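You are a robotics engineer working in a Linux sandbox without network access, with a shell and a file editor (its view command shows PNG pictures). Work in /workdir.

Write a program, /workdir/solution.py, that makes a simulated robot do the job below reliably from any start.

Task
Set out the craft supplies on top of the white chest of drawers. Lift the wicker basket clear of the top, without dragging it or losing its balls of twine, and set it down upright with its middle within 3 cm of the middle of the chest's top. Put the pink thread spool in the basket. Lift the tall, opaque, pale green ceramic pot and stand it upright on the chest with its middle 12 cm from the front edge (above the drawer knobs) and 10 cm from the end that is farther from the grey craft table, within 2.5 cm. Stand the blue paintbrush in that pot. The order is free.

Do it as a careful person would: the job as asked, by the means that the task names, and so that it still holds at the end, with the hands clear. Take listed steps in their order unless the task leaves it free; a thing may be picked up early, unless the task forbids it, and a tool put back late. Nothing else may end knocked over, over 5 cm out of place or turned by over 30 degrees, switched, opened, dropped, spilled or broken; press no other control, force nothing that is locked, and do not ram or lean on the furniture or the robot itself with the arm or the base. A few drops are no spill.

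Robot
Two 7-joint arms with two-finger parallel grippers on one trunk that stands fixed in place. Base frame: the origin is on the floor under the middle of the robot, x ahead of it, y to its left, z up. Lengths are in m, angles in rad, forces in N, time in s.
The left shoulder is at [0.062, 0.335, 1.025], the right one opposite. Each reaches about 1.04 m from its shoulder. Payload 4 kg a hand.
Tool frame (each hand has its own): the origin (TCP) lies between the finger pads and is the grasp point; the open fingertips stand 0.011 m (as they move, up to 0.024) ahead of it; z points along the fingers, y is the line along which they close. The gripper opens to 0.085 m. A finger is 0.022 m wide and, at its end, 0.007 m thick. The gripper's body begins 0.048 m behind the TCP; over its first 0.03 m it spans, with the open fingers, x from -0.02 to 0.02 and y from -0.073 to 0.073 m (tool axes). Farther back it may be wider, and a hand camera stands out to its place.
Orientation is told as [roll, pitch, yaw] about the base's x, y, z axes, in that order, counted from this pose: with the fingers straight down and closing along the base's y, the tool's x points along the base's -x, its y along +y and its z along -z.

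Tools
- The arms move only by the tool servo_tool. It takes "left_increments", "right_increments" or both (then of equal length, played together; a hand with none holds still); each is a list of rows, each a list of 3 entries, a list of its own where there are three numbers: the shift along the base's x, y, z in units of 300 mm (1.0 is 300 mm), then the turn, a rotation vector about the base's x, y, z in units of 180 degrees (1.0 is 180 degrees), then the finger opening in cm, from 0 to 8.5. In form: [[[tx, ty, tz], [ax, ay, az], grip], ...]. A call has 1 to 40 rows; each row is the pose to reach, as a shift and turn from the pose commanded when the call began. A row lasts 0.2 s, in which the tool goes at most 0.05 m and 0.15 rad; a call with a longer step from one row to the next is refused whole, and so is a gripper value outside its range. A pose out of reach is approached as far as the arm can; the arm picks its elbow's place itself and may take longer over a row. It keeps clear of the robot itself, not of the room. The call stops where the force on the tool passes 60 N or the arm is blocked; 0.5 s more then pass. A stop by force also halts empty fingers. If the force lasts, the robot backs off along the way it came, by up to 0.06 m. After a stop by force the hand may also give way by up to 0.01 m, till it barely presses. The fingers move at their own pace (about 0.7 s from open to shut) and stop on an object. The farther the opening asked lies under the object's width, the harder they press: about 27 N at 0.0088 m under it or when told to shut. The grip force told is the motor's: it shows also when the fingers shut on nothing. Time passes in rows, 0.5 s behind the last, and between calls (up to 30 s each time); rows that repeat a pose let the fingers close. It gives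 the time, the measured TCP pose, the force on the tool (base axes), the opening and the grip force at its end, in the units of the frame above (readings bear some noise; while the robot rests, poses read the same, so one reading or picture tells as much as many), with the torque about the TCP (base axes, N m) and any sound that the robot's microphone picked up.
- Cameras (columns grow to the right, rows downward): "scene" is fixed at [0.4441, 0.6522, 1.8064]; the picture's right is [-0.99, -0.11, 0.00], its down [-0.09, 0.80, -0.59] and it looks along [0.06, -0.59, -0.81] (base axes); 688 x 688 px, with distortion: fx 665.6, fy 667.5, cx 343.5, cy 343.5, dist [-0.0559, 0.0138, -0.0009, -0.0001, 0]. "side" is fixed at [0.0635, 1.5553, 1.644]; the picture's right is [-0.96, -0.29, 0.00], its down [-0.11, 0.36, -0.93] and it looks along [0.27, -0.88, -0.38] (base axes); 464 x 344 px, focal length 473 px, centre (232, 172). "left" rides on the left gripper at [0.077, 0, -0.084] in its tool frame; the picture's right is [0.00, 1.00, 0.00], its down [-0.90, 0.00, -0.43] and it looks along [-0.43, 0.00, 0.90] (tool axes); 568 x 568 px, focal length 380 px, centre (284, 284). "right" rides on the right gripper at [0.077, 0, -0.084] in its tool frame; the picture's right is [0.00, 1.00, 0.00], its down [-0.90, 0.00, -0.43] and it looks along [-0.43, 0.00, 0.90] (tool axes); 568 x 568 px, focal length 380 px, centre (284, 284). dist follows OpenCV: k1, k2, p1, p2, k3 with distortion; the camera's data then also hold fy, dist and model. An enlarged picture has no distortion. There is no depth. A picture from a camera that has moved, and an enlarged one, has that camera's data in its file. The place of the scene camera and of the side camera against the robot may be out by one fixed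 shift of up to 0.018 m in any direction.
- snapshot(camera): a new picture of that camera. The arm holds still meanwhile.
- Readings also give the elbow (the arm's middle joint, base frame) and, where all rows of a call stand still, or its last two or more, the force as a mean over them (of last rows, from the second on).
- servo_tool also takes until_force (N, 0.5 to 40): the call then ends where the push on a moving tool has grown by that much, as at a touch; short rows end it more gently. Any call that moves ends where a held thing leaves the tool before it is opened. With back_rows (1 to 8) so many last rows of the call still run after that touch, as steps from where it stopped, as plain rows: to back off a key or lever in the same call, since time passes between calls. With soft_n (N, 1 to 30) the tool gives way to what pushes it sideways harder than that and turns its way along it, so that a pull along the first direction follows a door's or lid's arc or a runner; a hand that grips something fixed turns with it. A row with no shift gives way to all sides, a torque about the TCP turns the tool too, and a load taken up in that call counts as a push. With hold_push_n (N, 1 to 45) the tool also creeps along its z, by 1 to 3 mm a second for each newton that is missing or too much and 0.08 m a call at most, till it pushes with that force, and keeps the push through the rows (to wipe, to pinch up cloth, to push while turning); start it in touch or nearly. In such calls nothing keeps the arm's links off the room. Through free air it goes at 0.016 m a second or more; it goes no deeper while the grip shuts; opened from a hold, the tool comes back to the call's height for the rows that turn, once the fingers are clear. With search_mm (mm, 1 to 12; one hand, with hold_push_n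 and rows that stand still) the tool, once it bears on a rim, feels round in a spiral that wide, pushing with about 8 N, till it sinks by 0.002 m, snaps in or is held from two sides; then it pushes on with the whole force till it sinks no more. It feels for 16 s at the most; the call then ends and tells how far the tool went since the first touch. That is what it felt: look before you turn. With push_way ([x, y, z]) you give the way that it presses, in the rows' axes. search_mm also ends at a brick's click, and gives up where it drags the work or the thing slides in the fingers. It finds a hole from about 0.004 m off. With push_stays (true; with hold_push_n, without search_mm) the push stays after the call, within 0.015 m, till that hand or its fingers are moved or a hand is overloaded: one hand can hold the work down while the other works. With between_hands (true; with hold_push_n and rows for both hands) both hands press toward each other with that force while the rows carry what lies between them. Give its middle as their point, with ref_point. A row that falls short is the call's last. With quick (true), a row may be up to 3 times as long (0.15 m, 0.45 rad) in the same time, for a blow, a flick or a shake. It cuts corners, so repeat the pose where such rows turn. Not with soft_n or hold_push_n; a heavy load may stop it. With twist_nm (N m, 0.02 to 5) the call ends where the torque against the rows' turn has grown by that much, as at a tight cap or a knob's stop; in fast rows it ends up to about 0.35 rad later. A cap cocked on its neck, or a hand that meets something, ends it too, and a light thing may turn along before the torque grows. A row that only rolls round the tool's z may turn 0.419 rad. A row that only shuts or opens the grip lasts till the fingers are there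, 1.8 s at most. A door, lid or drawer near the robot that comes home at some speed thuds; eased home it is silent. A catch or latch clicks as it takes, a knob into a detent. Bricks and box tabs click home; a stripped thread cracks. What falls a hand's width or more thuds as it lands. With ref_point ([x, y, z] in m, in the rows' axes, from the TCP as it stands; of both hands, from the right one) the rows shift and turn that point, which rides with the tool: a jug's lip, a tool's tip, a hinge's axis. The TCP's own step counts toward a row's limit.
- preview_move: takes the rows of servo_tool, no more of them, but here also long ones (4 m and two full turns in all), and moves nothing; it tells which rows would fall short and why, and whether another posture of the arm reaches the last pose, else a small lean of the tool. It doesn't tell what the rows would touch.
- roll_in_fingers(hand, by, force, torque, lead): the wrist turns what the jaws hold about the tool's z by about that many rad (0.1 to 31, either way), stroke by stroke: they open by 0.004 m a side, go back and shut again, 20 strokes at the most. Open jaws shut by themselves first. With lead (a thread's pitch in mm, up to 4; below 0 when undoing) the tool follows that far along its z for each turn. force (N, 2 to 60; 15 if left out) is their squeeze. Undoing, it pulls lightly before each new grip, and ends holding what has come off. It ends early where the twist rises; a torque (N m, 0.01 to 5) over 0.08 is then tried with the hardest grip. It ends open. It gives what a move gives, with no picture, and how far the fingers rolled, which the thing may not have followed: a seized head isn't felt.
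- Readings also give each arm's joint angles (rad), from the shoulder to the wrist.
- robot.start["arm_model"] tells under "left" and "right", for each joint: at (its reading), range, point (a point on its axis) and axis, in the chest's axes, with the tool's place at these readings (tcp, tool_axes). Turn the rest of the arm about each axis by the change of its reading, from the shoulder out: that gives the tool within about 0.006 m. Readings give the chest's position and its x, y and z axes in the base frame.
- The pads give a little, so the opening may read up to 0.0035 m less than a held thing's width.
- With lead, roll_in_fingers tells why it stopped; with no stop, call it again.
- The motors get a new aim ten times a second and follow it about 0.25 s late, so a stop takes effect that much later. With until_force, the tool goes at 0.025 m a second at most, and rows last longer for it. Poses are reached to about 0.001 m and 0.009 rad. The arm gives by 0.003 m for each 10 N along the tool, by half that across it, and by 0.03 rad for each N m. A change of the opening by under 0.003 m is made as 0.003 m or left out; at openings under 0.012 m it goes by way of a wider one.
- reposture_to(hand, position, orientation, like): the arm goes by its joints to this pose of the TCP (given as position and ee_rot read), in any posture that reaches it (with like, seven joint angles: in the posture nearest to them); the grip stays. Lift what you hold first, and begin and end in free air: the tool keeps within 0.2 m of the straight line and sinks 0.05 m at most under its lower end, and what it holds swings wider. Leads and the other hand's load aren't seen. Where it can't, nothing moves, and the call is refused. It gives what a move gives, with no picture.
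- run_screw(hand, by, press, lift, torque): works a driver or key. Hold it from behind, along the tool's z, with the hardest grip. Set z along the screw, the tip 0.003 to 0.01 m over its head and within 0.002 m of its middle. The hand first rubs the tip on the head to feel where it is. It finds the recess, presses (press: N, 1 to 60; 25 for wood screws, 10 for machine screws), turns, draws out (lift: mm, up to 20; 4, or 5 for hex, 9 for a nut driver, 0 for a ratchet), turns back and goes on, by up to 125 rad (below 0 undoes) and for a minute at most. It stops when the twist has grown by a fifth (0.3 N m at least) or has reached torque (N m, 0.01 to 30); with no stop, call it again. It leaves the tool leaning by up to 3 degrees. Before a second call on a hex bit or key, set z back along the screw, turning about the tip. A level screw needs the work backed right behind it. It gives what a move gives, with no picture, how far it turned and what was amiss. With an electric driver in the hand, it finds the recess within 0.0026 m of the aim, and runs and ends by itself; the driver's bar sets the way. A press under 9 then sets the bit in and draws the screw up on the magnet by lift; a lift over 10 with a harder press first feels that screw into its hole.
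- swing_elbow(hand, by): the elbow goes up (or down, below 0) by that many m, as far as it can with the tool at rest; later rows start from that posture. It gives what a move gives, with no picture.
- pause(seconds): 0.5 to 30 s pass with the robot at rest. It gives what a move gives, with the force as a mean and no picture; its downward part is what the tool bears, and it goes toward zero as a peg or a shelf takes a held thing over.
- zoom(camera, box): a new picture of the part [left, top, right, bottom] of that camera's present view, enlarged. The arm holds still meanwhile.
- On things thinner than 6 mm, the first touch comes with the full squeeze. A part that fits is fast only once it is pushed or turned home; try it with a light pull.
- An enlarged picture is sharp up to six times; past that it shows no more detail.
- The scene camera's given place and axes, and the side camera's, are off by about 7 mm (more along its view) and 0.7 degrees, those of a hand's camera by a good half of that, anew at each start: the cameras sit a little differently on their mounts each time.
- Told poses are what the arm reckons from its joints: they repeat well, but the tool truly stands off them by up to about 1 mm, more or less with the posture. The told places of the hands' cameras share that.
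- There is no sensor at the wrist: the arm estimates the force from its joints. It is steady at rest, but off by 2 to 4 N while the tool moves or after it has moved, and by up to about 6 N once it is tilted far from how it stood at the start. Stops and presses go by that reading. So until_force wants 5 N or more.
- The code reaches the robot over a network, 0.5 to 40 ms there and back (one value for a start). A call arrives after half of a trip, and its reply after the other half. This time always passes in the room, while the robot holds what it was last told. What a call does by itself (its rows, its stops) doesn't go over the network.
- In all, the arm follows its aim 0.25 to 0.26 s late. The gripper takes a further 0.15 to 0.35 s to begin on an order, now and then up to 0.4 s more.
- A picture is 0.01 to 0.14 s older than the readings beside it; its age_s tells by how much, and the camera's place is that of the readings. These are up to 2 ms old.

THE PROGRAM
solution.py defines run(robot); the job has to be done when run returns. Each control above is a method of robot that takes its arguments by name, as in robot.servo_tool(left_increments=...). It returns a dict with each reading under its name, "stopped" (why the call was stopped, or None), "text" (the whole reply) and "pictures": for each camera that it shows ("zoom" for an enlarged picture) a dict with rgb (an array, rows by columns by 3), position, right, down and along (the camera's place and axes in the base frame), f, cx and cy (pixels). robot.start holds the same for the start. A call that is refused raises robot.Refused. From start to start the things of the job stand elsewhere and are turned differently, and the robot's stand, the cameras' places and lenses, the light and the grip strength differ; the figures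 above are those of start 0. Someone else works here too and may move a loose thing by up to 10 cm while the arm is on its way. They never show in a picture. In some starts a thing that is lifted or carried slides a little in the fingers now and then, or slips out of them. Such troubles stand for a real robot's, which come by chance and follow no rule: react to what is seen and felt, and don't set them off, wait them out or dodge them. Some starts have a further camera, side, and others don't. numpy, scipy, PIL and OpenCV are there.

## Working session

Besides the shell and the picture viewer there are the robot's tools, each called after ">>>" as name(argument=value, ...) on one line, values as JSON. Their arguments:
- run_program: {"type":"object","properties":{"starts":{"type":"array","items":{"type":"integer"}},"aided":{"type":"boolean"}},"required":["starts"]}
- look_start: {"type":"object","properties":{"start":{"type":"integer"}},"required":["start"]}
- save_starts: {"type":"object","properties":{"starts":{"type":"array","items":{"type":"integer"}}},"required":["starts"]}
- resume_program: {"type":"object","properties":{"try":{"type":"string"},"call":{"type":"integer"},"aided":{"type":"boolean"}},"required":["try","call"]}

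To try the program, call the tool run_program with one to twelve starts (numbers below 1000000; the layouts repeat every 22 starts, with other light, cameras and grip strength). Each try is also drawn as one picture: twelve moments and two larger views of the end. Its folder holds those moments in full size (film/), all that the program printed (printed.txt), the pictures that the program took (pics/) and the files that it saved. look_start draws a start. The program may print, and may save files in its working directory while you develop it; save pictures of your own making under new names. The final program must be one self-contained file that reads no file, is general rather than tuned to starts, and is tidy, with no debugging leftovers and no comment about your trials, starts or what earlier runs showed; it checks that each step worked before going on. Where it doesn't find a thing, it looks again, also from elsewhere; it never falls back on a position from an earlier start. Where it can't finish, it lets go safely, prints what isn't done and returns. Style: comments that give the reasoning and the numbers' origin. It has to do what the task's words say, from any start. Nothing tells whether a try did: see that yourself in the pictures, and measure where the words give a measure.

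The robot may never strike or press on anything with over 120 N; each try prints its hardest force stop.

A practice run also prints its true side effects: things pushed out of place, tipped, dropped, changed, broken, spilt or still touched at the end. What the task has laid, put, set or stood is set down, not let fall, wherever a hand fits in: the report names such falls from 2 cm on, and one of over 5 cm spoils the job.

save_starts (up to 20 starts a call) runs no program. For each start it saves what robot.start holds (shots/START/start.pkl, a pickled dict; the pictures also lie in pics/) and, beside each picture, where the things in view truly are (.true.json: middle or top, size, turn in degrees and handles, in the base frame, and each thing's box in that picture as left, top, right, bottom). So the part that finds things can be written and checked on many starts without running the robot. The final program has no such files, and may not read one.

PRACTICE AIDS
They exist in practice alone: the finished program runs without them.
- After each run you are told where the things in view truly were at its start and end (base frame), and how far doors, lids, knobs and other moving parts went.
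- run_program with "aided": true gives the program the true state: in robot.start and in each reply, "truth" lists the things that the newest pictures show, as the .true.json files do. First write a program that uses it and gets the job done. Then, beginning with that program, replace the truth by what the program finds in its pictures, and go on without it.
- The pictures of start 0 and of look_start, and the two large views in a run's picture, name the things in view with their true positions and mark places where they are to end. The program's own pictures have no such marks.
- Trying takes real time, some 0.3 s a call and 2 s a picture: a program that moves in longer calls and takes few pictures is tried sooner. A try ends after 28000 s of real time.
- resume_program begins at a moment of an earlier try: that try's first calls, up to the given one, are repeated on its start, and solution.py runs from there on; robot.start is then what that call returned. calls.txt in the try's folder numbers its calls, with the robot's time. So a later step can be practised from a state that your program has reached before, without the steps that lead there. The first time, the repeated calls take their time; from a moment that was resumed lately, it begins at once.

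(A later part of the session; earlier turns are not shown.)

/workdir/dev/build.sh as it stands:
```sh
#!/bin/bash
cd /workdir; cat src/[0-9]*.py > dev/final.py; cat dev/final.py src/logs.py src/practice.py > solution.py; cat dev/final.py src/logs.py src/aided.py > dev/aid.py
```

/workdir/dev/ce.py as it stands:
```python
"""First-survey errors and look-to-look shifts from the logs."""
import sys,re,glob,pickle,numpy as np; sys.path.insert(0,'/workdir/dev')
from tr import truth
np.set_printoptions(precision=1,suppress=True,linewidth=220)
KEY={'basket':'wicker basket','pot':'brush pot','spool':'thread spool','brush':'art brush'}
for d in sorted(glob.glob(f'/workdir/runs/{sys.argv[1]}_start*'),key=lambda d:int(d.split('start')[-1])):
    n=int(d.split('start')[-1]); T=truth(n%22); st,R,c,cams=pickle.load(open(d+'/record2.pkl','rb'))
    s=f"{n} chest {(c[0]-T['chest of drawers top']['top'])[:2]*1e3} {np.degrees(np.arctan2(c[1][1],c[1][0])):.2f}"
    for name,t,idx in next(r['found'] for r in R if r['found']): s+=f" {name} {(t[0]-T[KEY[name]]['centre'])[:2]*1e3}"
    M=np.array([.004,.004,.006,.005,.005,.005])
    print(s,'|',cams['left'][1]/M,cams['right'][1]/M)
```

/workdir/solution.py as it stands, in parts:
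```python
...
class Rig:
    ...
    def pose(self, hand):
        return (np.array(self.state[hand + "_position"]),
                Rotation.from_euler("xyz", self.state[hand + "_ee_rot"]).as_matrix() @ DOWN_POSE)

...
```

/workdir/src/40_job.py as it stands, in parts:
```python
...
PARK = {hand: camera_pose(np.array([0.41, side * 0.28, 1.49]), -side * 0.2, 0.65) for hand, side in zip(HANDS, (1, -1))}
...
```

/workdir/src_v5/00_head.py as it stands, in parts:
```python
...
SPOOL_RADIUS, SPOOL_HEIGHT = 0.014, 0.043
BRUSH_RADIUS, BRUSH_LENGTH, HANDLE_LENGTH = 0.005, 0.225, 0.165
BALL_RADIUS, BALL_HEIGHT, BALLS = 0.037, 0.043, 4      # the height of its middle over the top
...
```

```bash
cd /workdir; cat src/40_job.py src/50_run.py; cat src/logs.py src/practice.py
```

```text
# ---------------------------------------------------------------- the job

NEAR = 0.055        # this far back along the fingers, the fingertips are still above the pot's rim
WITHIN = 0.012      # a place counts as met well inside the task's 2.5 and 3 cm
TRIES = 6           # of one step, so that a step that keeps failing does not hold up the rest
ROUNDS = 30         # four steps and room for setbacks


def camera_pose(place, azimuth, tilt):
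    """Tool pose with the hand camera at this place; it looks 25 degrees steeper than the fingers."""
    axes = tool_axes(azimuth, tilt)
    return place - axes @ CAMERA, axes


# In front of each shoulder, high enough for the other arm to work under it and for the camera
# to take in all that the arms can reach.
PARK = {hand: camera_pose(np.array([0.41, side * 0.28, 1.49]), -side * 0.2, 0.65) for hand, side in zip(HANDS, (1, -1))}

ELBOW_UP = np.array([0.0, -0.2, 0.0, 1.2, 0.0, 1.55, 0.0])      # about the joints there, with no roll

# More places to look from, in the chest's axes: hand, the camera's place, azimuth and tilt.
OVER_TOP = [("left", [-0.165, 0.25, 0.55], 0.0, 0.5), ("right", [-0.165, -0.25, 0.55], 0.0, 0.5)]
OVER_POT = ("left", [-0.05, 0.0, 0.40], -1.3, 1.05)
LOOKOUTS = [*OVER_TOP, OVER_POT, ("right", [-0.12, -0.05, 0.45], 0.9, 0.9), ("left", [-0.25, 0.05, 0.42], 0.0, 0.7)]


class Job:
    def __init__(self, robot):
        self.rig, self.world = Rig(robot), World()
        self.plan, self.eyes = Planner(self.rig, self.world), Eyes(self.rig, self.world)
        self.postures = {hand: self.rig.arms[hand].follow(ELBOW_UP, PARK[hand])[0] for hand in HANDS}
        self.holding = {}       # hand: its hold on what it has shut on
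        self.tries = Counter()

    # ------------------------------------------------------------ moving a hand

    def run_path(self, hand, path):
        """Follows a path; a hand that does not get through goes back the way it came."""
        rig = self.rig
        path = [rig.pose(hand), *path]
        stopped = rig.play({hand: path[1:]})
        self.check_hold(None)
        misses = [np.linalg.norm(rig.pose(hand)[0] - place) + 0.2 * np.linalg.norm(turn_between(rig.pose(hand)[1], axes))
                  for place, axes in path]
        if stopped or misses[-1] > 0.02:
            rig.play({hand: chain([rig.pose(hand), *path[max(np.argmin(misses) - 1, 0)::-1]], step=0.04)})
            raise Setback(f"the {hand} hand did not get through ({stopped})")

    def travel(self, hand, *goals):
        """Goes to the first goal with a free route, the way that winds the arm's roll joints least."""
        rig = self.rig
        for goal in goals:
            routes = list(self.plan.routes(hand, rig.joints(hand), rig.pose(hand), goal, hand_spheres(OPEN)))
            if routes:
                rig.asked[hand] = OPEN
                return self.run_path(hand, min(routes, key=lambda route: np.abs(route[1][::2]).sum())[0])
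        raise NoWay(f"no free way for the {hand} hand")

    def park(self, hand):
        """Brings an arm to its parked posture, from which all plans begin.

        The last part goes by the joints, else the elbow would drift a little more each time.
        On that part the tool may sink 0.05 m, so it begins that much above the standing brush.
        """
        rig, (place, axes), goal = self.rig, self.rig.pose(hand), PARK[hand]
        if place[2] < TOP + 0.28:
            rise, spin = TOP + 0.30 - place[2], split_axes(axes)[2]
            places = place + (goal[0] - place) * rise / (goal[0][2] - place[2]), place + rise * UP
            leans = axes, join_axes([*split_axes(goal[1])[:2], spin]), tool_axes(spin, 0.0)
            with contextlib.suppress(NoWay):
                self.travel(hand, *itertools.product(places, leans))
        if not self.swing_home(hand):
            self.travel(hand, goal)
            self.swing_home(hand)

    def swing_home(self, hand):
        """Tells whether the arm got there. A wide swing is refused as a whole, so it then goes in five parts."""
        rig, goal = self.rig, self.postures[hand]
        if np.abs(rig.joints(hand) - goal).max() < 0.1:
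            return True
        postures = self.plan.swing(hand, goal)
        return postures is not None and all(
            rig.reposture(hand, end) or all(rig.reposture(hand, part) for part in np.linspace(start, end, 6)[1:])
            for start, end in zip(postures, postures[1:]))

    def go_to_look(self, hand, place, azimuth, tilt):
        chest = self.world.chest
        self.travel(hand, camera_pose(to_base(chest, place), bearing(chest.axis) + azimuth, tilt))

    # ------------------------------------------------------------ looking

    def find_chest(self):
        """Looks for the chest from the parked hands, if need be also with them turned and raised.

        From there its foot shows just beside the top's front edge and may be taken for that, so
        the top is then measured from above, where it hides the foot.
        """
        views = []
        for hand in HANDS:
            self.park(hand)
        for swing in ([0.0, 0.0, 0.0], [0.0, 0.0, 0.35], [0.0, 0.0, -0.35], [0.0, -0.25, 0.0]):
            for hand, (place, axes) in PARK.items():
                self.travel(hand, (place, turn(swing) @ axes))
            views += self.eyes.views(HANDS)
            if self.eyes.find_chest(views):
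                for lookout in OVER_TOP:
                    self.go_to_look(*lookout)
                self.eyes.find_chest(self.eyes.views(HANDS))
                return

    def survey(self):
        """Finds everything anew: from the parked hands, and from elsewhere what they don't see."""
        for hand in HANDS:
            self.park(hand)
        self.world.things.clear()
        self.eyes.find_missing(self.eyes.views(HANDS))
        for hand, *lookout in LOOKOUTS:
            if not self.world.things.keys() >= set(TASK_THINGS):
                with contextlib.suppress(NoWay):
                    self.go_to_look(hand, *lookout)
                    self.eyes.find_missing(self.eyes.views([hand]))
                self.park(hand)

    def confirm(self, hands, name, allowed, last=False):
        """Looks at a thing from close by; a setback if it has moved by more than is allowed, or another has.

        At the last look the fingers are round it and may hide it, and they should shut without delay.
        """
        views, before = self.eyes.views(hands), self.world.things[name]
        now = self.eyes.locate(views, name)
        if now is None and not last:
            raise Setback(f"the {name} is not where it was")
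        if now is not None:
            self.world.move_to(name, now)
            if np.linalg.norm(now.centre - before.centre) > allowed or abs(now.axis @ before.axis) < 0.985:
                raise Setback(f"the {name} has been moved")
        moved = [] if last else self.eyes.notice(views, [name])
        if moved:
            raise Setback(f"the {moved[0]} has been moved")

    # ------------------------------------------------------------ taking and setting down

    def close_in(self, hold, poses):
        """From the stand-off to a hold at these poses, with a look and a correction at each stage."""
        rig, name, planned = self.rig, hold.name, self.world.things[hold.name]
        hands = list(poses)

        def goals(back):
            return {hand: backed(following(pose, planned, self.world.things[name]), back) for hand, pose in poses.items()}

        self.confirm(hands, name, MOVED)
        rig.asked.update(dict.fromkeys(hands, hold.opening))
        if rig.feel(goals(NEAR), 0.004) > 0.006:
            raise Setback(f"a hand met something on its way to the {name}")
        self.confirm(hands, name, 0.008)
        # The brush is thin, so the fingertips feel for the top beside it and then just clear it.
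        beyond = 0.004 if name == "brush" else 0.0
        left = rig.feel(goals(-beyond), 0.003 + beyond)
        if left > 0.005 + beyond:
            raise Setback(f"a hand met something on its way to the {name}")
        if beyond:
            # Closing takes the tips 1 mm forward, but the lower finger of a rolled hand 1.6 mm up.
            rig.shift(hands, (-0.0005 if is_rolled(poses[hands[0]]) else 0.0015) * UP)
        self.confirm(hands, name, 0.008, last=True)
        rig.grip(hands, 0.0)
        self.holding = dict.fromkeys(hands, hold)
        self.check_hold(None)

    def check_hold(self, stopped):
        for hand, hold in self.holding.items():
            if not hold.widths[0] < self.rig.width(hand) < hold.widths[1]:
                raise Setback(f"the {hand} hand has no hold on the {hold.name}")
        if stopped:
            raise Setback(f"the carry was stopped ({stopped})")

    def set_down(self, poses):
        """Lowers what is held till it bears, up to 12 mm past where it should, and lets go.

        It may have slid down in the fingers by as much as it was lifted; if it bears earlier
        than that, it has met something, and the hands keep it.
        """
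        rig, hold = self.rig, next(iter(self.holding.values()))
        left = rig.feel({hand: shifted(pose, -0.012 * UP) for hand, pose in poses.items()}, 0.02)
        self.check_hold(None)
        if left > hold.lift + 0.018:
            return False
        rig.shift(poses, 0.001 * UP)
        rig.grip(poses, hold.release)
        self.holding = {}
        return True

    def move(self, name, berths, hands=HANDS):
        """Takes the spool, the pot or the brush to one of the berths, else to a free place."""
        rig = self.rig
        (hand, pose, hold), path = self.plan.way_to_grasp(name, berths, hands)
        self.run_path(hand, path)
        self.close_in(hold, {hand: pose})
        cargo = self.plan.cargo(name, rig.pose(hand))
        self.check_hold(rig.shift([hand], hold.lift * UP))
        if not self.deliver(hand, cargo, berths):
            self.park(other(hand))
            self.deliver(hand, cargo, self.plan.spare_berths)
            raise Setback(f"the {name} could not be put in its place")

    def deliver(self, hand, cargo, berths):
        """Carries the cargo over a berth, looks, corrects, and sets it down; tells whether it did."""
        rig = self.rig
        for looks in range(4):
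            way = self.plan.way_to_berth(hand, rig.joints(hand), rig.pose(hand), cargo, berths)
            if way is None:
                return False
            path, berth = way
            settled = looks and np.linalg.norm(berth.above[0] - rig.pose(hand)[0]) < 0.03
            self.carry(hand, path, cargo)
            if not settled:
                self.look_ahead(hand, cargo, berths)
            elif self.set_down({hand: berth.pose}):
                self.world.things.update({rider: from_hand(held, berth.pose) for rider, held in cargo.items()})
                self.run_path(hand, line(rig.pose(hand), berth.away, step=0.015))
                return True
            else:
                self.run_path(hand, line(rig.pose(hand), berth.above, step=0.015))
                self.look_ahead(hand, cargo, berths)
        return False

    def carry(self, hand, path, cargo):
        """Follows a path with a load. A pot that has slid down would be dragged on, so it is looked at every 0.12 m."""
        leg = 4 if "pot" in cargo else len(path)
        for first in range(0, len(path), leg):
            if "pot" in cargo and self.eyes.sinking(hand, cargo["pot"]) > self.holding[hand].lift / 2:
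                raise Setback("the pot has slid down in the fingers")
            self.run_path(hand, path[first:first + leg])

    def look_ahead(self, hand, cargo, berths):
        """Looks whether anything has been moved; before the brush goes into the pot, also how it is held."""
        pose, into_pot = self.rig.pose(hand), berths == self.plan.pot_berths
        self.world.things.update({rider: from_hand(held, pose) for rider, held in cargo.items()})
        if into_pot:
            self.go_to_look(*OVER_POT)
        views = self.eyes.views(HANDS if into_pot else [hand])
        self.eyes.notice(views, cargo)
        if into_pot:
            cargo["brush"] = self.eyes.held_brush(views, pose, cargo["brush"])

    def move_basket(self):
        rig, world = self.rig, self.world
        poses, lift = self.plan.way_for_basket()
        for hand, pose in poses.items():
            self.travel(hand, backed(pose, STAND_OFF))
        self.close_in(HOLDS["basket"], poses)
        self.check_hold(rig.shift(HANDS, lift * UP))
        stations = basket_stations(world.things["basket"], world.chest)
        self.check_hold(rig.play({hand: riding(rig.pose(hand), stations) for hand in HANDS}))
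        if not self.set_down({hand: shifted(rig.pose(hand), -lift * UP) for hand in HANDS}):
            raise Setback("the basket came down on something")
        for name in world.riders("basket"):
            del world.things[name]
        world.things["basket"] = world.chest
        rig.play({hand: line(rig.pose(hand), backed(rig.pose(hand), STAND_OFF), step=0.015) for hand in HANDS})

    def let_go(self):
        """Lowers whatever the hands still hold till it bears, opens them and draws them back."""
        rig = self.rig
        loaded = [hand for hand in self.holding if rig.width(hand) > 0.003]
        if loaded:
            drop = min(rig.pose(hand)[0][2] for hand in loaded) - TOP
            rig.feel({hand: shifted(rig.pose(hand), -drop * UP) for hand in loaded}, drop)
        for hand, hold in self.holding.items():
            # Empty fingers may be in the pot's mouth, where they would take it along if opened wide.
            rig.grip([hand], min(hold.release, rig.width(hand) + 0.025))
        self.holding = {}
        for hand in HANDS:
            if rig.pose(hand)[0][2] < TOP + 0.2:
                rig.feel({hand: backed(rig.pose(hand), STAND_OFF)}, 0.01)

    # ------------------------------------------------------------ what to do next

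    def undone(self):
        """The things that the last survey did not show in their places."""
        world, things = self.world, self.world.things
        done = {"spool": world.spool_in_basket(), "brush": world.brush_in_pot(),
                "pot": "pot" in things and standing(things["pot"])
                and apart(things["pot"].centre, world.pot_goal().centre) < WITHIN,
                "basket": "basket" in things and apart(things["basket"].centre, world.chest.centre) < WITHIN}
        return [name for name in ("spool", "pot", "brush", "basket") if not done[name]]

    def steps(self, undone):
        """What may be done now, as (name, berths, hands), best first: the small things clear the basket's way."""
        plan, things = self.plan, self.world.things
        todo = [name for name in undone if name in things]
        if "spool" in todo and "basket" in things:
            yield "spool", plan.basket_berths, HANDS
        if "pot" in todo and ("brush" not in todo or plan.brush_can_follow()):
            yield "pot", plan.goal_berths, HANDS
        if "brush" in todo and "pot" not in undone:
            yield "brush", plan.pot_berths, ("right",)
        if "brush" in todo:
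            yield "brush", plan.spare_berths, ("right", "left")
        if "pot" in todo:
            yield "pot", plan.goal_berths, HANDS
        if "basket" in todo:
            yield "basket", None, HANDS
        if "spool" in todo:
            yield "spool", plan.spare_berths, HANDS
        if "pot" in things and any(name in todo and thing_distance(things["pot"].centre, name, things[name]) < 0.14
                                   for name in ("spool", "brush")):
            yield "pot", plan.spare_berths, HANDS

    def do_next(self, undone):
        """Does the first step for which there is a way; tells whether there was one."""
        for step in self.steps(undone):
            if self.tries[step] < TRIES:
                self.tries[step] += 1
                try:
                    self.move_basket() if step[0] == "basket" else self.move(*step)
                    return True
                except NoWay:
                    if self.holding:
                        raise
                    self.tries[step] -= 1
        return False

    def work(self):
        """Looks, does one step, and looks again, till all is in place; gives what is not."""
        undone = list(TASK_THINGS)
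        for _ in range(ROUNDS):
            try:
                if self.world.chest is None:
                    self.find_chest()
                if self.world.chest is None:
                    break
                self.survey()
                undone = self.undone()
                if not self.do_next(undone):
                    break
            except (Setback, self.rig.robot.Refused) as setback:
                print(f"Setback: {setback}.")
                self.let_go()
        return undone


def run(robot):
    undone = Job(robot).work()
    if undone:
        print("Not done: the " + ", the ".join(undone) + ".")

# ---- practice only: log lines from wrapped methods
import sys
def _wrap(cls, name):
    def deco(f):
        old = getattr(cls, name)
        setattr(cls, name, lambda self, *a, **k: f(self, lambda: old(self, *a, **k), *a, **k))
    return deco
_JOB = []
def _say(*a): _JOB[-1].log(*a)
@_wrap(Job, "__init__")
def _(self, go, robot): _JOB.append(self); go()
@_wrap(Planner, "way_to_grasp")
def _(self, go, name, berths, hands):
    if self is not _JOB[-1].plan: return go()
    try: (hand, pose, hold), path = r = go()
    except NoWay as e: _say("NOWAY", e); raise
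    _say("grasp", name, hand, np.degrees(split_axes(pose[1])), hold.opening, berths.__name__); return r
@_wrap(Planner, "way_for_basket")
def _(self, go):
    try: poses, lift = r = go()
    except NoWay as e: _say("NOWAY", e); raise
    _say("basket", np.degrees(split_axes(poses["left"][1])), lift); return r
@_wrap(Planner, "way_to_berth")
def _(self, go, hand, joints, start, cargo, berths):
    r = go()
    if _JOB[-1].holding and r:
        path, b = r
        _say("berth", next(iter(cargo)), to_local(self.world.chest, b.pose[0]), np.degrees(split_axes(b.pose[1])), len(path), "top %.3f" % (max(p[0][2] for p in path) - TOP),
             "%.3f" % self.room(hand, chain(b), _JOB[-1].holding[hand].release, tuple(cargo)))
    return r
@_wrap(Rig, "feel")
def _(self, go, goals, slack):
    left = go()
    if slack == 0.02: _say("set down early by", round(left - 0.012, 4), [(self.state[h + "_wrist_force"], self.width(h)) for h in goals])
    elif left > 0.002: _say("feel left", round(left, 4), str(self.state["stopped"])[:70])
    return left
@_wrap(Job, "close_in")
def _(self, go, hold, poses):
    try: go()
    finally:
        if self.holding: _say("grip", hold.name, [(self.rig.width(h), self.rig.pose(h)[0]) for h in poses])
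@_wrap(Job, "let_go")
def _(self, go):
    _say("SETBACK", sys.exc_info()[1], str(self.rig.state.get("stopped"))[:80]); go()


# ---- practice only
def _log(*a):
    np.set_printoptions(precision=4, suppress=True, linewidth=200)
    with open("log.txt", "a") as f:
        print(*a, file=f)
Job.log = lambda self, *a: _log(f"[{self.rig.state.get('time')}]", *a)
import pickle, time, traceback
_REC = []
_view, _locate, _held, _chest, _balls = Eyes.view, Eyes.locate, Eyes.held_brush, Eyes.find_chest, Eyes.find_missing
def _view2(self, name):
    v = _view(self, name)
    v.index = len(_REC)
    _REC.append(dict(hand=name, state={k: x for k, x in self.rig.state.items() if k not in ("pictures", "truth", "text", "arm_model")}, found=[],
                     things={k: tuple(t) for k, t in self.world.things.items()}))
    return v
def _save(self):
    pickle.dump(({k: v for k, v in self.rig.robot.start.items() if k != "pictures"}, _REC, self.world.chest and tuple(self.world.chest),
                 {k: (c.white, c.fix) for k, c in self.cameras.items()}), open("record2.pkl", "wb"))
def _note(self, views, name, t, t0, label=""):
    ev = None
    if t is not None:
        sh, si = supports(views, name, t, SLACK[name] / 2)
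        ev = " ".join(f"{a:.2f}/{b:.2f}" for a, b in zip(sh, si))
        _REC[views[0].index]["found"].append((name, tuple(t), [v.index for v in views]))
    _log(f"   see#{views[0].index}", label + name, None if t is None else f"{t.centre.round(4)} {t.axis.round(2)}", ev, f"{time.process_time() - t0:.1f}s")
    _save(self)
def _locate2(self, views, name):
    t0 = time.process_time(); t = _locate(self, views, name); _note(self, views, name, t, t0); return t
def _held2(self, views, pose, held):
    t0 = time.process_time(); h = _held(self, views, pose, held); _note(self, views, "brush", from_hand(h, pose), t0, "held ")
    _log("   held", held.centre, held.axis, "->", h.centre, h.axis, "foot shift", ((h.centre - h.axis * .1125) - (held.centre - held.axis * .1125)) * 1e3)
    return h
def _chest2(self, views):
    r = _chest(self, views); _log("chest", r, self.world.chest, [c.fix for c in self.cameras.values()][:2]); return r
Eyes.view, Eyes.locate, Eyes.held_brush, Eyes.find_chest = _view2, _locate2, _held2, _chest2
_play = Rig.play
def _logged(self, paths, **options):
    want = {}
    for hand, path in paths.items():
        q, big = self.joints(hand), 0
        for pose in path:
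            r = self.arms[hand].follow(q, pose)
            if r is None: break
            big, q = max(big, np.abs(r[0] - q).max()), r[0]
        else: want[hand] = q, big, r[1][3]
    stopped = _play(self, paths, **options)
    for hand, (q, big, elbow) in want.items():
        miss = np.linalg.norm(self.arms[hand].forward(self.joints(hand))[0][3] - elbow)
        if not stopped and miss > 0.015:
            _log("ELBOW", hand, round(miss, 3), "step", round(big, 2), q.round(2), self.joints(hand))
    return stopped
Rig.play = _logged
_sinking = Eyes.sinking
def _sinking2(self, hand, held):
    s = _sinking(self, hand, held); _log(f"   sink#{len(_REC) - 1} {s * 1e3:.1f}"); return s
Eyes.sinking = _sinking2
```

```bash
cd /workdir; bash dev/build.sh; python3 - <<'E'
import ast,re,collections
src=open('dev/final.py').read()
t=ast.parse(src)
names=collections.Counter(re.findall(r'[A-Za-z_][A-Za-z_0-9]*',src))
defs=set()
for n in ast.walk(t):
    if isinstance(n,(ast.FunctionDef,ast.ClassDef)): defs.add(n.name)
    if isinstance(n,ast.Name) and isinstance(n.ctx,ast.Store): defs.add(n.id)
    if isinstance(n,ast.Attribute) and isinstance(n.ctx,ast.Store): defs.add(n.attr)
print([d for d in defs if names[d]<2])
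# unused locals / args
for f in ast.walk(t):
    if isinstance(f,ast.FunctionDef):
        loads={n.id for n in ast.walk(f) if isinstance(n,ast.Name) and isinstance(n.ctx,ast.Load)}
        st={n.id for n in ast.walk(f) if isinstance(n,ast.Name) and isinstance(n.ctx,ast.Store)}|{a.arg for a in f.args.args}
        u=st-loads-{'_','self'}
        if u: print(f.name,u)
print(max(map(len,src.splitlines())), sum(len(l)>125 for l in src.splitlines()), len(src.splitlines()))
E
python3 -m pyflakes dev/final.py 2>&1 | head; python3 dev/ce.py 024 2>&1 | tail -15; cat runs/024_start*/printed.txt | sort | uniq -c | sort -rn | head -30
```

```text
['HANDLE_LENGTH']
park {'rig'}
132 9 1682
python3.13: No module named pyflakes
73 chest [1.2 0.1] -0.01 basket [ 1.5 -1.2] pot [ 2.1 -0.9] spool [ 1.9 -0.5] brush [ 1.6 -0.7] | [ 0.5 -0.4  0.7  0.9  0.5 -0.2] [-1.  -0.1 -0.4 -0.1  0.9  0.4]
79 chest [2.  0.6] -0.13 basket [ 3.1 -0.5] pot [5.7 0.9] spool [2.8 1.2] brush [ 5.5 -0.3] | [-0.9  0.   0.6 -1.8 -0.2 -0.2] [-0.   0.2 -0.2  2.3  0.8  0.6]
80 chest [ 1.6 -0. ] -0.03 basket [ 1.8 -0.4] pot [2.9 0. ] spool [ 2.4 -0.1] brush [2.7 2. ] | [ 0.2 -0.5  0.8  0.4  0.9 -0.7] [ 0.1  0.5 -1.7 -0.4  0.2 -0.8]
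81 chest [ 0.9 -1.5] 0.04 basket [-0.  -1.6] pot [ 1.5 -1.4] spool [ 1.5 -1.7] brush [ 1.7 -3.2] | [-0.5  0.5 -0.1  0.1  2.3  0.4] [0.2 1.4 1.2 1.7 0.  1.7]
82 chest [2.6 0.7] 0.01 basket [ 3.  -0.5] pot [6.1 1.5] spool [ 3.7 -0. ] brush [ 4.6 -1.7] | [ 0.7 -0.7 -1.1  0.3 -0.3  0.4] [-0.2 -0.4 -0.6  1.6  1.3  0.4]
83 chest [ 2.2 -0.8] 0.04 basket [ 1.9 -1. ] pot [ 3.2 -0.3] spool [ 2.2 -0.9] brush [ 2.8 -0.6] | [-0.6  1.  -0.4  0.9  0.2 -1. ] [ 0.5  1.3 -0.4 -0.2 -0.6 -0.8]
84 chest [1.2 0.4] 0.06 basket [ 0.9 -0. ] pot [2.  0.6] spool [2.  0.1] brush [ 4.7 -0.3] | [ 1.1 -0.3  0.2 -0.2 -0.6  0.5] [ 0.1 -0.4  1.   1.   1.2 -0.9]
85 chest [ 0.9 -0.7] -0.00 basket [-0.  -0.2] pot [ 2.  -0.1] spool [ 1.8 -0.6] brush [ 4.  -0.9] | [ 0.3 -0.3  1.6 -1.4 -0.4  0.1] [-0.4 -1.2  0.6 -0.7  0.7 -0.7]
86 chest [ 1.8 -0.8] -0.05 basket [ 2.1 -1.9] pot [ 1.6 -0.6] spool [ 2.8 -0.9] brush [ 2.  -3.9] | [-0.2 -0.4  0.7 -0.1  0.4 -0.6] [ 1.1 -0.5  0.3  1.  -0.7 -0.5]
87 chest [ 0.3 -0.4] -0.05 basket [-0.3 -0.9] pot [1.5 0.1] spool [ 1.1 -0.4] brush [-0.2 -1. ] | [-0.3  0.2 -0.  -1.1 -0.6  0.5] [ 0.8  0.1 -0.8 -0.   0.1 -0.1]
203 chest [ 0.4 -1.7] -0.07 basket [ 0.  -2.6] pot [ 1.9 -1.3] spool [ 0.9 -1.6] brush [ 1.  -0.8] | [-0.1 -0.3  2.   0.5  2.  -0.6] [ 0.9  0.7 -1.6  0.1 -1.7  0.4]
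208 chest [-1.2 -0.1] 0.03 basket [-3.1  0.2] pot [-0.8  0.2] spool [-0.5 -0.8] brush [-1.2 -0.7] | [ 1.5  0.7 -0.   0.5 -0.3 -1. ] [-0.2  0.9 -0.4  1.1 -0.4 -1.2]
      4 Setback: the pot has been moved.
      3 Setback: the right hand has no hold on the brush.
      3 Setback: the pot has slid down in the fingers.
      1 Setback: the spool has been moved.
      1 Setback: the left hand has no hold on the spool.
```

```bash
cd /workdir; cp -r src src_v6; python3 - <<'E'
import re
def sub(p,a,b):
    s=open(p).read(); assert s.count(a)==1,(p,a,s.count(a)); open(p,'w').write(s.replace(a,b))
sub('src/00_head.py','BRUSH_RADIUS, BRUSH_LENGTH, HANDLE_LENGTH = 0.005, 0.225, 0.165','BRUSH_RADIUS, BRUSH_LENGTH = 0.005, 0.225')
sub('src/40_job.py','rig, (place, axes), goal = self.rig, self.rig.pose(hand), PARK[hand]','(place, axes), goal = self.rig.pose(hand), PARK[hand]')
E
bash dev/build.sh; python3 -c "import ast;ast.parse(open('solution.py').read())"
```

```text
(no output)
```

>>> run_program(starts=[88,89,90,91,92,93,94,95,96,97,98,99])

```text
start 88: the program ran to its end; ended at 232 s after 131 calls; force stops 0; side effects: none; picture: runs/025_start88/film.png
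truly, at the start (base frame, m): wicker basket middle [0.74, 0.16, 0.925], turned -90.0 degrees; chest of drawers top top [0.66, 0.0, 0.86], turned -90.0 degrees; thread spool middle [0.451, 0.062, 0.881], turned -105.0 degrees; brush pot middle [0.505, 0.273, 0.915], turned 48.0 degrees; art brush middle [0.562, -0.113, 0.865], turned -176.0 degrees
truly, at the end (base frame, m): wicker basket middle [0.659, 0.0, 0.925], turned -90.0 degrees; chest of drawers top top [0.66, 0.0, 0.86], turned -90.0 degrees; thread spool middle [0.718, 0.114, 0.889], turned -56.0 degrees; brush pot middle [0.556, -0.3, 0.915], turned 3.0 degrees; art brush middle [0.569, -0.319, 0.964], turned -62.0 degrees
truly, parts that move: top chest drawer slides from 0 (shut) to 343 (open) mm: 0 at the start, 0 to 0 on the way, 0 at the end; second chest drawer slides from 0 (shut) to 343 (open) mm: 0 at the start, 0 to 0 on the way, 0 at the end; wide daylight lamp switch turns from -14 (shut) to 14 (open) degrees: 14 at the start, 14 to 14 on the way, 14 at the end

start 89: the program ran to its end; ended at 320 s after 169 calls; force stops 0; side effects: none; picture: runs/025_start89/film.png
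truly, at the start (base frame, m): wicker basket middle [0.84, 0.265, 0.925], turned -90.0 degrees; chest of drawers top top [0.76, 0.0, 0.86], turned -90.0 degrees; thread spool middle [0.571, 0.131, 0.881], turned -180.0 degrees; brush pot middle [0.613, 0.299, 0.915], turned 92.0 degrees; art brush middle [0.599, -0.295, 0.865], turned -89.0 degrees
truly, at the end (base frame, m): wicker basket middle [0.76, -0.002, 0.925], turned -90.0 degrees; chest of drawers top top [0.76, 0.0, 0.86], turned -90.0 degrees; thread spool middle [0.726, 0.012, 0.889], turned 55.0 degrees; brush pot middle [0.653, -0.3, 0.915], turned 51.0 degrees; art brush middle [0.676, -0.301, 0.963], turned -1.0 degrees
truly, parts that move: top chest drawer slides from 0 (shut) to 343 (open) mm: 0 at the start, 0 to 0 on the way, 0 at the end; second chest drawer slides from 0 (shut) to 343 (open) mm: 0 at the start, 0 to 0 on the way, 0 at the end; wide daylight lamp switch turns from -14 (shut) to 14 (open) degrees: 14 at the start, 14 to 14 on the way, 14 at the end
Setback: the spool has been moved.

start 90: the program ran to its end; ended at 242 s after 131 calls; force stops 0; side effects: none; picture: runs/025_start90/film.png
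truly, at the start (base frame, m): wicker basket middle [0.79, 0.261, 0.925], turned -90.0 degrees; chest of drawers top top [0.71, 0.0, 0.86], turned -90.0 degrees; thread spool middle [0.536, 0.156, 0.881], turned 57.0 degrees; brush pot middle [0.566, 0.264, 0.915], turned -176.0 degrees; art brush middle [0.56, -0.176, 0.865], turned 177.0 degrees
truly, at the end (base frame, m): wicker basket middle [0.712, 0.0, 0.925], turned -90.0 degrees; chest of drawers top top [0.71, 0.0, 0.86], turned -90.0 degrees; thread spool middle [0.762, 0.119, 0.889], turned 103.0 degrees; brush pot middle [0.605, -0.3, 0.915], turned 139.0 degrees; art brush middle [0.617, -0.319, 0.963], turned -62.0 degrees
truly, parts that move: top chest drawer slides from 0 (shut) to 343 (open) mm: 0 at the start, 0 to 0 on the way, 0 at the end; second chest drawer slides from 0 (shut) to 343 (open) mm: 0 at the start, 0 to 0 on the way, 0 at the end; wide daylight lamp switch turns from -14 (shut) to 14 (open) degrees: 14 at the start, 14 to 14 on the way, 14 at the end

start 91: the program ran to its end; ended at 233 s after 130 calls; force stops 0; side effects: none; picture: runs/025_start91/film.png
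truly, at the start (base frame, m): wicker basket middle [0.79, 0.234, 0.925], turned -90.0 degrees; chest of drawers top top [0.71, 0.0, 0.86], turned -90.0 degrees; thread spool middle [0.561, 0.235, 0.881], turned 63.0 degrees; brush pot middle [0.551, 0.345, 0.915], turned -173.0 degrees; art brush middle [0.561, -0.146, 0.865], turned -31.0 degrees
truly, at the end (base frame, m): wicker basket middle [0.709, -0.002, 0.925], turned -90.0 degrees; chest of drawers top top [0.71, 0.0, 0.86], turned -90.0 degrees; thread spool middle [0.763, 0.116, 0.889], turned 91.0 degrees; brush pot middle [0.604, -0.299, 0.915], turned 142.0 degrees; art brush middle [0.623, -0.312, 0.964], turned -27.0 degrees
truly, parts that move: top chest drawer slides from 0 (shut) to 343 (open) mm: 0 at the start, 0 to 0 on the way, 0 at the end; second chest drawer slides from 0 (shut) to 343 (open) mm: 0 at the start, 0 to 0 on the way, 0 at the end; wide daylight lamp switch turns from -14 (shut) to 14 (open) degrees: 14 at the start, 14 to 14 on the way, 14 at the end

start 92: the program ran to its end; ended at 264 s after 140 calls; force stops 0; side effects: none; picture: runs/025_start92/film.png
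truly, at the start (base frame, m): wicker basket middle [0.84, 0.242, 0.925], turned -90.0 degrees; chest of drawers top top [0.76, 0.0, 0.86], turned -90.0 degrees; thread spool middle [0.588, 0.217, 0.881], turned -68.0 degrees; brush pot middle [0.59, 0.329, 0.915], turned -125.0 degrees; art brush middle [0.648, -0.113, 0.865], turned -146.0 degrees
truly, at the end (base frame, m): wicker basket middle [0.761, -0.003, 0.925], turned -90.0 degrees; chest of drawers top top [0.76, 0.0, 0.86], turned -90.0 degrees; thread spool middle [0.833, 0.117, 0.889], turned -37.0 degrees; brush pot middle [0.659, -0.301, 0.915], turned -173.0 degrees; art brush middle [0.672, -0.32, 0.964], turned -61.0 degrees
truly, parts that move: top chest drawer slides from 0 (shut) to 343 (open) mm: 0 at the start, 0 to 0 on the way, 0 at the end; second chest drawer slides from 0 (shut) to 343 (open) mm: 0 at the start, 0 to 0 on the way, 0 at the end; wide daylight lamp switch turns from -14 (shut) to 14 (open) degrees: 14 at the start, 14 to 14 on the way, 14 at the end
Setback: the pot has been moved.

start 93: the program ran to its end; ended at 292 s after 171 calls; force stops 0; side effects: none; picture: runs/025_start93/film.png
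truly, at the start (base frame, m): wicker basket middle [0.79, 0.251, 0.925], turned -90.0 degrees; chest of drawers top top [0.71, 0.0, 0.86], turned -90.0 degrees; thread spool middle [0.623, 0.24, 0.881], turned 171.0 degrees; brush pot middle [0.547, 0.306, 0.915], turned -3.0 degrees; art brush middle [0.526, -0.091, 0.865], turned 60.0 degrees
truly, at the end (base frame, m): wicker basket middle [0.71, 0.003, 0.925], turned -90.0 degrees; chest of drawers top top [0.71, 0.0, 0.86], turned -90.0 degrees; thread spool middle [0.668, 0.016, 0.889], turned 126.0 degrees; brush pot middle [0.606, -0.299, 0.915], turned -45.0 degrees; art brush middle [0.629, -0.298, 0.964], turned -3.0 degrees
truly, parts that move: top chest drawer slides from 0 (shut) to 343 (open) mm: 0 at the start, 0 to 0 on the way, 0 at the end; second chest drawer slides from 0 (shut) to 343 (open) mm: 0 at the start, 0 to 0 on the way, 0 at the end; wide daylight lamp switch turns from -14 (shut) to 14 (open) degrees: 14 at the start, 14 to 14 on the way, 14 at the end
Setback: the pot has slid down in the fingers.
Setback: the pot has slid down in the fingers.

start 94: the program ran to its end; ended at 223 s after 130 calls; force stops 0; side effects: none; picture: runs/025_start94/film.png
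truly, at the start (base frame, m): wicker basket middle [0.74, 0.172, 0.925], turned -90.0 degrees; chest of drawers top top [0.66, 0.0, 0.86], turned -90.0 degrees; thread spool middle [0.466, 0.059, 0.881], turned 175.0 degrees; brush pot middle [0.564, 0.288, 0.915], turned -1.0 degrees; art brush middle [0.644, -0.146, 0.865], turned -74.0 degrees; ball of twine middle [0.7, 0.272, 0.903], turned -90.0 degrees; ball of twine middle [0.7, 0.112, 0.903], turned -10.0 degrees
truly, at the end (base frame, m): wicker basket middle [0.659, 0.0, 0.925], turned -90.0 degrees; chest of drawers top top [0.66, 0.0, 0.86], turned -90.0 degrees; thread spool middle [0.71, 0.108, 0.889], turned -144.0 degrees; brush pot middle [0.556, -0.299, 0.915], turned -46.0 degrees; art brush middle [0.567, -0.319, 0.964], turned -63.0 degrees
truly, parts that move: top chest drawer slides from 0 (shut) to 343 (open) mm: 0 at the start, 0 to 0 on the way, 0 at the end; second chest drawer slides from 0 (shut) to 343 (open) mm: 0 at the start, 0 to 0 on the way, 0 at the end; wide daylight lamp switch turns from -14 (shut) to 14 (open) degrees: 14 at the start, 14 to 14 on the way, 14 at the end

start 95: the program ran to its end; ended at 246 s after 131 calls; force stops 0; side effects: none; picture: runs/025_start95/film.png
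truly, at the start (base frame, m): wicker basket middle [0.84, 0.16, 0.925], turned -90.0 degrees; chest of drawers top top [0.76, 0.0, 0.86], turned -90.0 degrees; thread spool middle [0.571, 0.005, 0.881], turned 68.0 degrees; brush pot middle [0.591, 0.294, 0.915], turned -19.0 degrees; art brush middle [0.603, -0.209, 0.865], turned 170.0 degrees
truly, at the end (base frame, m): wicker basket middle [0.761, -0.001, 0.925], turned -90.0 degrees; chest of drawers top top [0.76, 0.0, 0.86], turned -90.0 degrees; thread spool middle [0.803, 0.117, 0.889], turned 97.0 degrees; brush pot middle [0.656, -0.3, 0.915], turned -66.0 degrees; art brush middle [0.669, -0.318, 0.963], turned -60.0 degrees
truly, parts that move: top chest drawer slides from 0 (shut) to 343 (open) mm: 0 at the start, 0 to 0 on the way, 0 at the end; second chest drawer slides from 0 (shut) to 343 (open) mm: 0 at the start, 0 to 0 on the way, 0 at the end; wide daylight lamp switch turns from -14 (shut) to 14 (open) degrees: 14 at the start, 14 to 14 on the way, 14 at the end

start 96: the program ran to its end; ended at 404 s after 223 calls; force stops 0; side effects: none; picture: runs/025_start96/film.png
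truly, at the start (base frame, m): wicker basket middle [0.79, 0.171, 0.925], turned -90.0 degrees; chest of drawers top top [0.71, 0.0, 0.86], turned -90.0 degrees; thread spool middle [0.55, 0.082, 0.881], turned 82.0 degrees; brush pot middle [0.566, 0.313, 0.915], turned -127.0 degrees; art brush middle [0.553, -0.205, 0.865], turned -18.0 degrees
truly, at the end (base frame, m): wicker basket middle [0.71, -0.004, 0.925], turned -90.0 degrees; chest of drawers top top [0.71, 0.0, 0.86], turned -90.0 degrees; thread spool middle [0.627, 0.222, 0.874], turned -65.0 degrees; brush pot middle [0.607, -0.299, 0.915], turned -173.0 degrees; art brush middle [0.62, -0.318, 0.964], turned -57.0 degrees
truly, parts that move: top chest drawer slides from 0 (shut) to 343 (open) mm: 0 at the start, 0 to 0 on the way, 0 at the end; second chest drawer slides from 0 (shut) to 343 (open) mm: 0 at the start, 0 to 0 on the way, 0 at the end; wide daylight lamp switch turns from -14 (shut) to 14 (open) degrees: 14 at the start, 14 to 14 on the way, 14 at the end
Setback: the left hand has no hold on the spool.
Setback: the spool has been moved.
Setback: the spool has been moved.
Setback: the spool has been moved.
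Setback: the spool has been moved.
Setback: the spool has been moved.
Setback: the pot has slid down in the fingers.
Not done: the spool.

start 97: the program ran to its end; ended at 241 s after 130 calls; force stops 0; side effects: none; picture: runs/025_start97/film.png
truly, at the start (base frame, m): wicker basket middle [0.84, 0.263, 0.925], turned -90.0 degrees; chest of drawers top top [0.76, 0.0, 0.86], turned -90.0 degrees; thread spool middle [0.557, 0.206, 0.881], turned 67.0 degrees; brush pot middle [0.591, 0.306, 0.915], turned -167.0 degrees; art brush middle [0.602, 0.03, 0.865], turned -31.0 degrees
truly, at the end (base frame, m): wicker basket middle [0.758, -0.003, 0.925], turned -90.0 degrees; chest of drawers top top [0.76, 0.0, 0.86], turned -90.0 degrees; thread spool middle [0.837, 0.11, 0.889], turned 95.0 degrees; brush pot middle [0.657, -0.302, 0.915], turned 147.0 degrees; art brush middle [0.677, -0.315, 0.963], turned -30.0 degrees
truly, parts that move: top chest drawer slides from 0 (shut) to 343 (open) mm: 0 at the start, 0 to 0 on the way, 0 at the end; second chest drawer slides from 0 (shut) to 343 (open) mm: 0 at the start, 0 to 0 on the way, 0 at the end; wide daylight lamp switch turns from -14 (shut) to 14 (open) degrees: 14 at the start, 14 to 14 on the way, 14 at the end

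start 98: the program ran to its end; ended at 245 s after 133 calls; force stops 0; side effects: none; picture: runs/025_start98/film.png
truly, at the start (base frame, m): wicker basket middle [0.79, 0.24, 0.925], turned -90.0 degrees; chest of drawers top top [0.71, 0.0, 0.86], turned -90.0 degrees; thread spool middle [0.531, 0.0, 0.881], turned -162.0 degrees; brush pot middle [0.595, 0.361, 0.915], turned -180.0 degrees; art brush middle [0.553, -0.172, 0.865], turned 165.0 degrees
truly, at the end (base frame, m): wicker basket middle [0.71, -0.002, 0.925], turned -90.0 degrees; chest of drawers top top [0.71, 0.0, 0.86], turned -90.0 degrees; thread spool middle [0.759, 0.115, 0.889], turned -103.0 degrees; brush pot middle [0.604, -0.302, 0.915], turned 135.0 degrees; art brush middle [0.616, -0.322, 0.964], turned -62.0 degrees
truly, parts that move: top chest drawer slides from 0 (shut) to 343 (open) mm: 0 at the start, 0 to 0 on the way, 0 at the end; second chest drawer slides from 0 (shut) to 343 (open) mm: 0 at the start, 0 to 0 on the way, 0 at the end; wide daylight lamp switch turns from -14 (shut) to 14 (open) degrees: 14 at the start, 14 to 14 on the way, 14 at the end

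start 99: the program ran to its end; ended at 231 s after 131 calls; force stops 0; side effects: none; picture: runs/025_start99/film.png
truly, at the start (base frame, m): wicker basket middle [0.79, 0.265, 0.925], turned -90.0 degrees; chest of drawers top top [0.71, 0.0, 0.86], turned -90.0 degrees; thread spool middle [0.497, 0.234, 0.881], turned -176.0 degrees; brush pot middle [0.585, 0.336, 0.915], turned 133.0 degrees; art brush middle [0.575, -0.128, 0.865], turned -46.0 degrees
truly, at the end (base frame, m): wicker basket middle [0.71, -0.004, 0.925], turned -90.0 degrees; chest of drawers top top [0.71, 0.0, 0.86], turned -90.0 degrees; thread spool middle [0.763, 0.107, 0.889], turned -126.0 degrees; brush pot middle [0.606, -0.299, 0.915], turned 84.0 degrees; art brush middle [0.615, -0.32, 0.964], turned -61.0 degrees
truly, parts that move: top chest drawer slides from 0 (shut) to 343 (open) mm: 0 at the start, 0 to 0 on the way, 0 at the end; second chest drawer slides from 0 (shut) to 343 (open) mm: 0 at the start, 0 to 0 on the way, 0 at the end; wide daylight lamp switch turns from -14 (shut) to 14 (open) degrees: 14 at the start, 14 to 14 on the way, 14 at the end
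```

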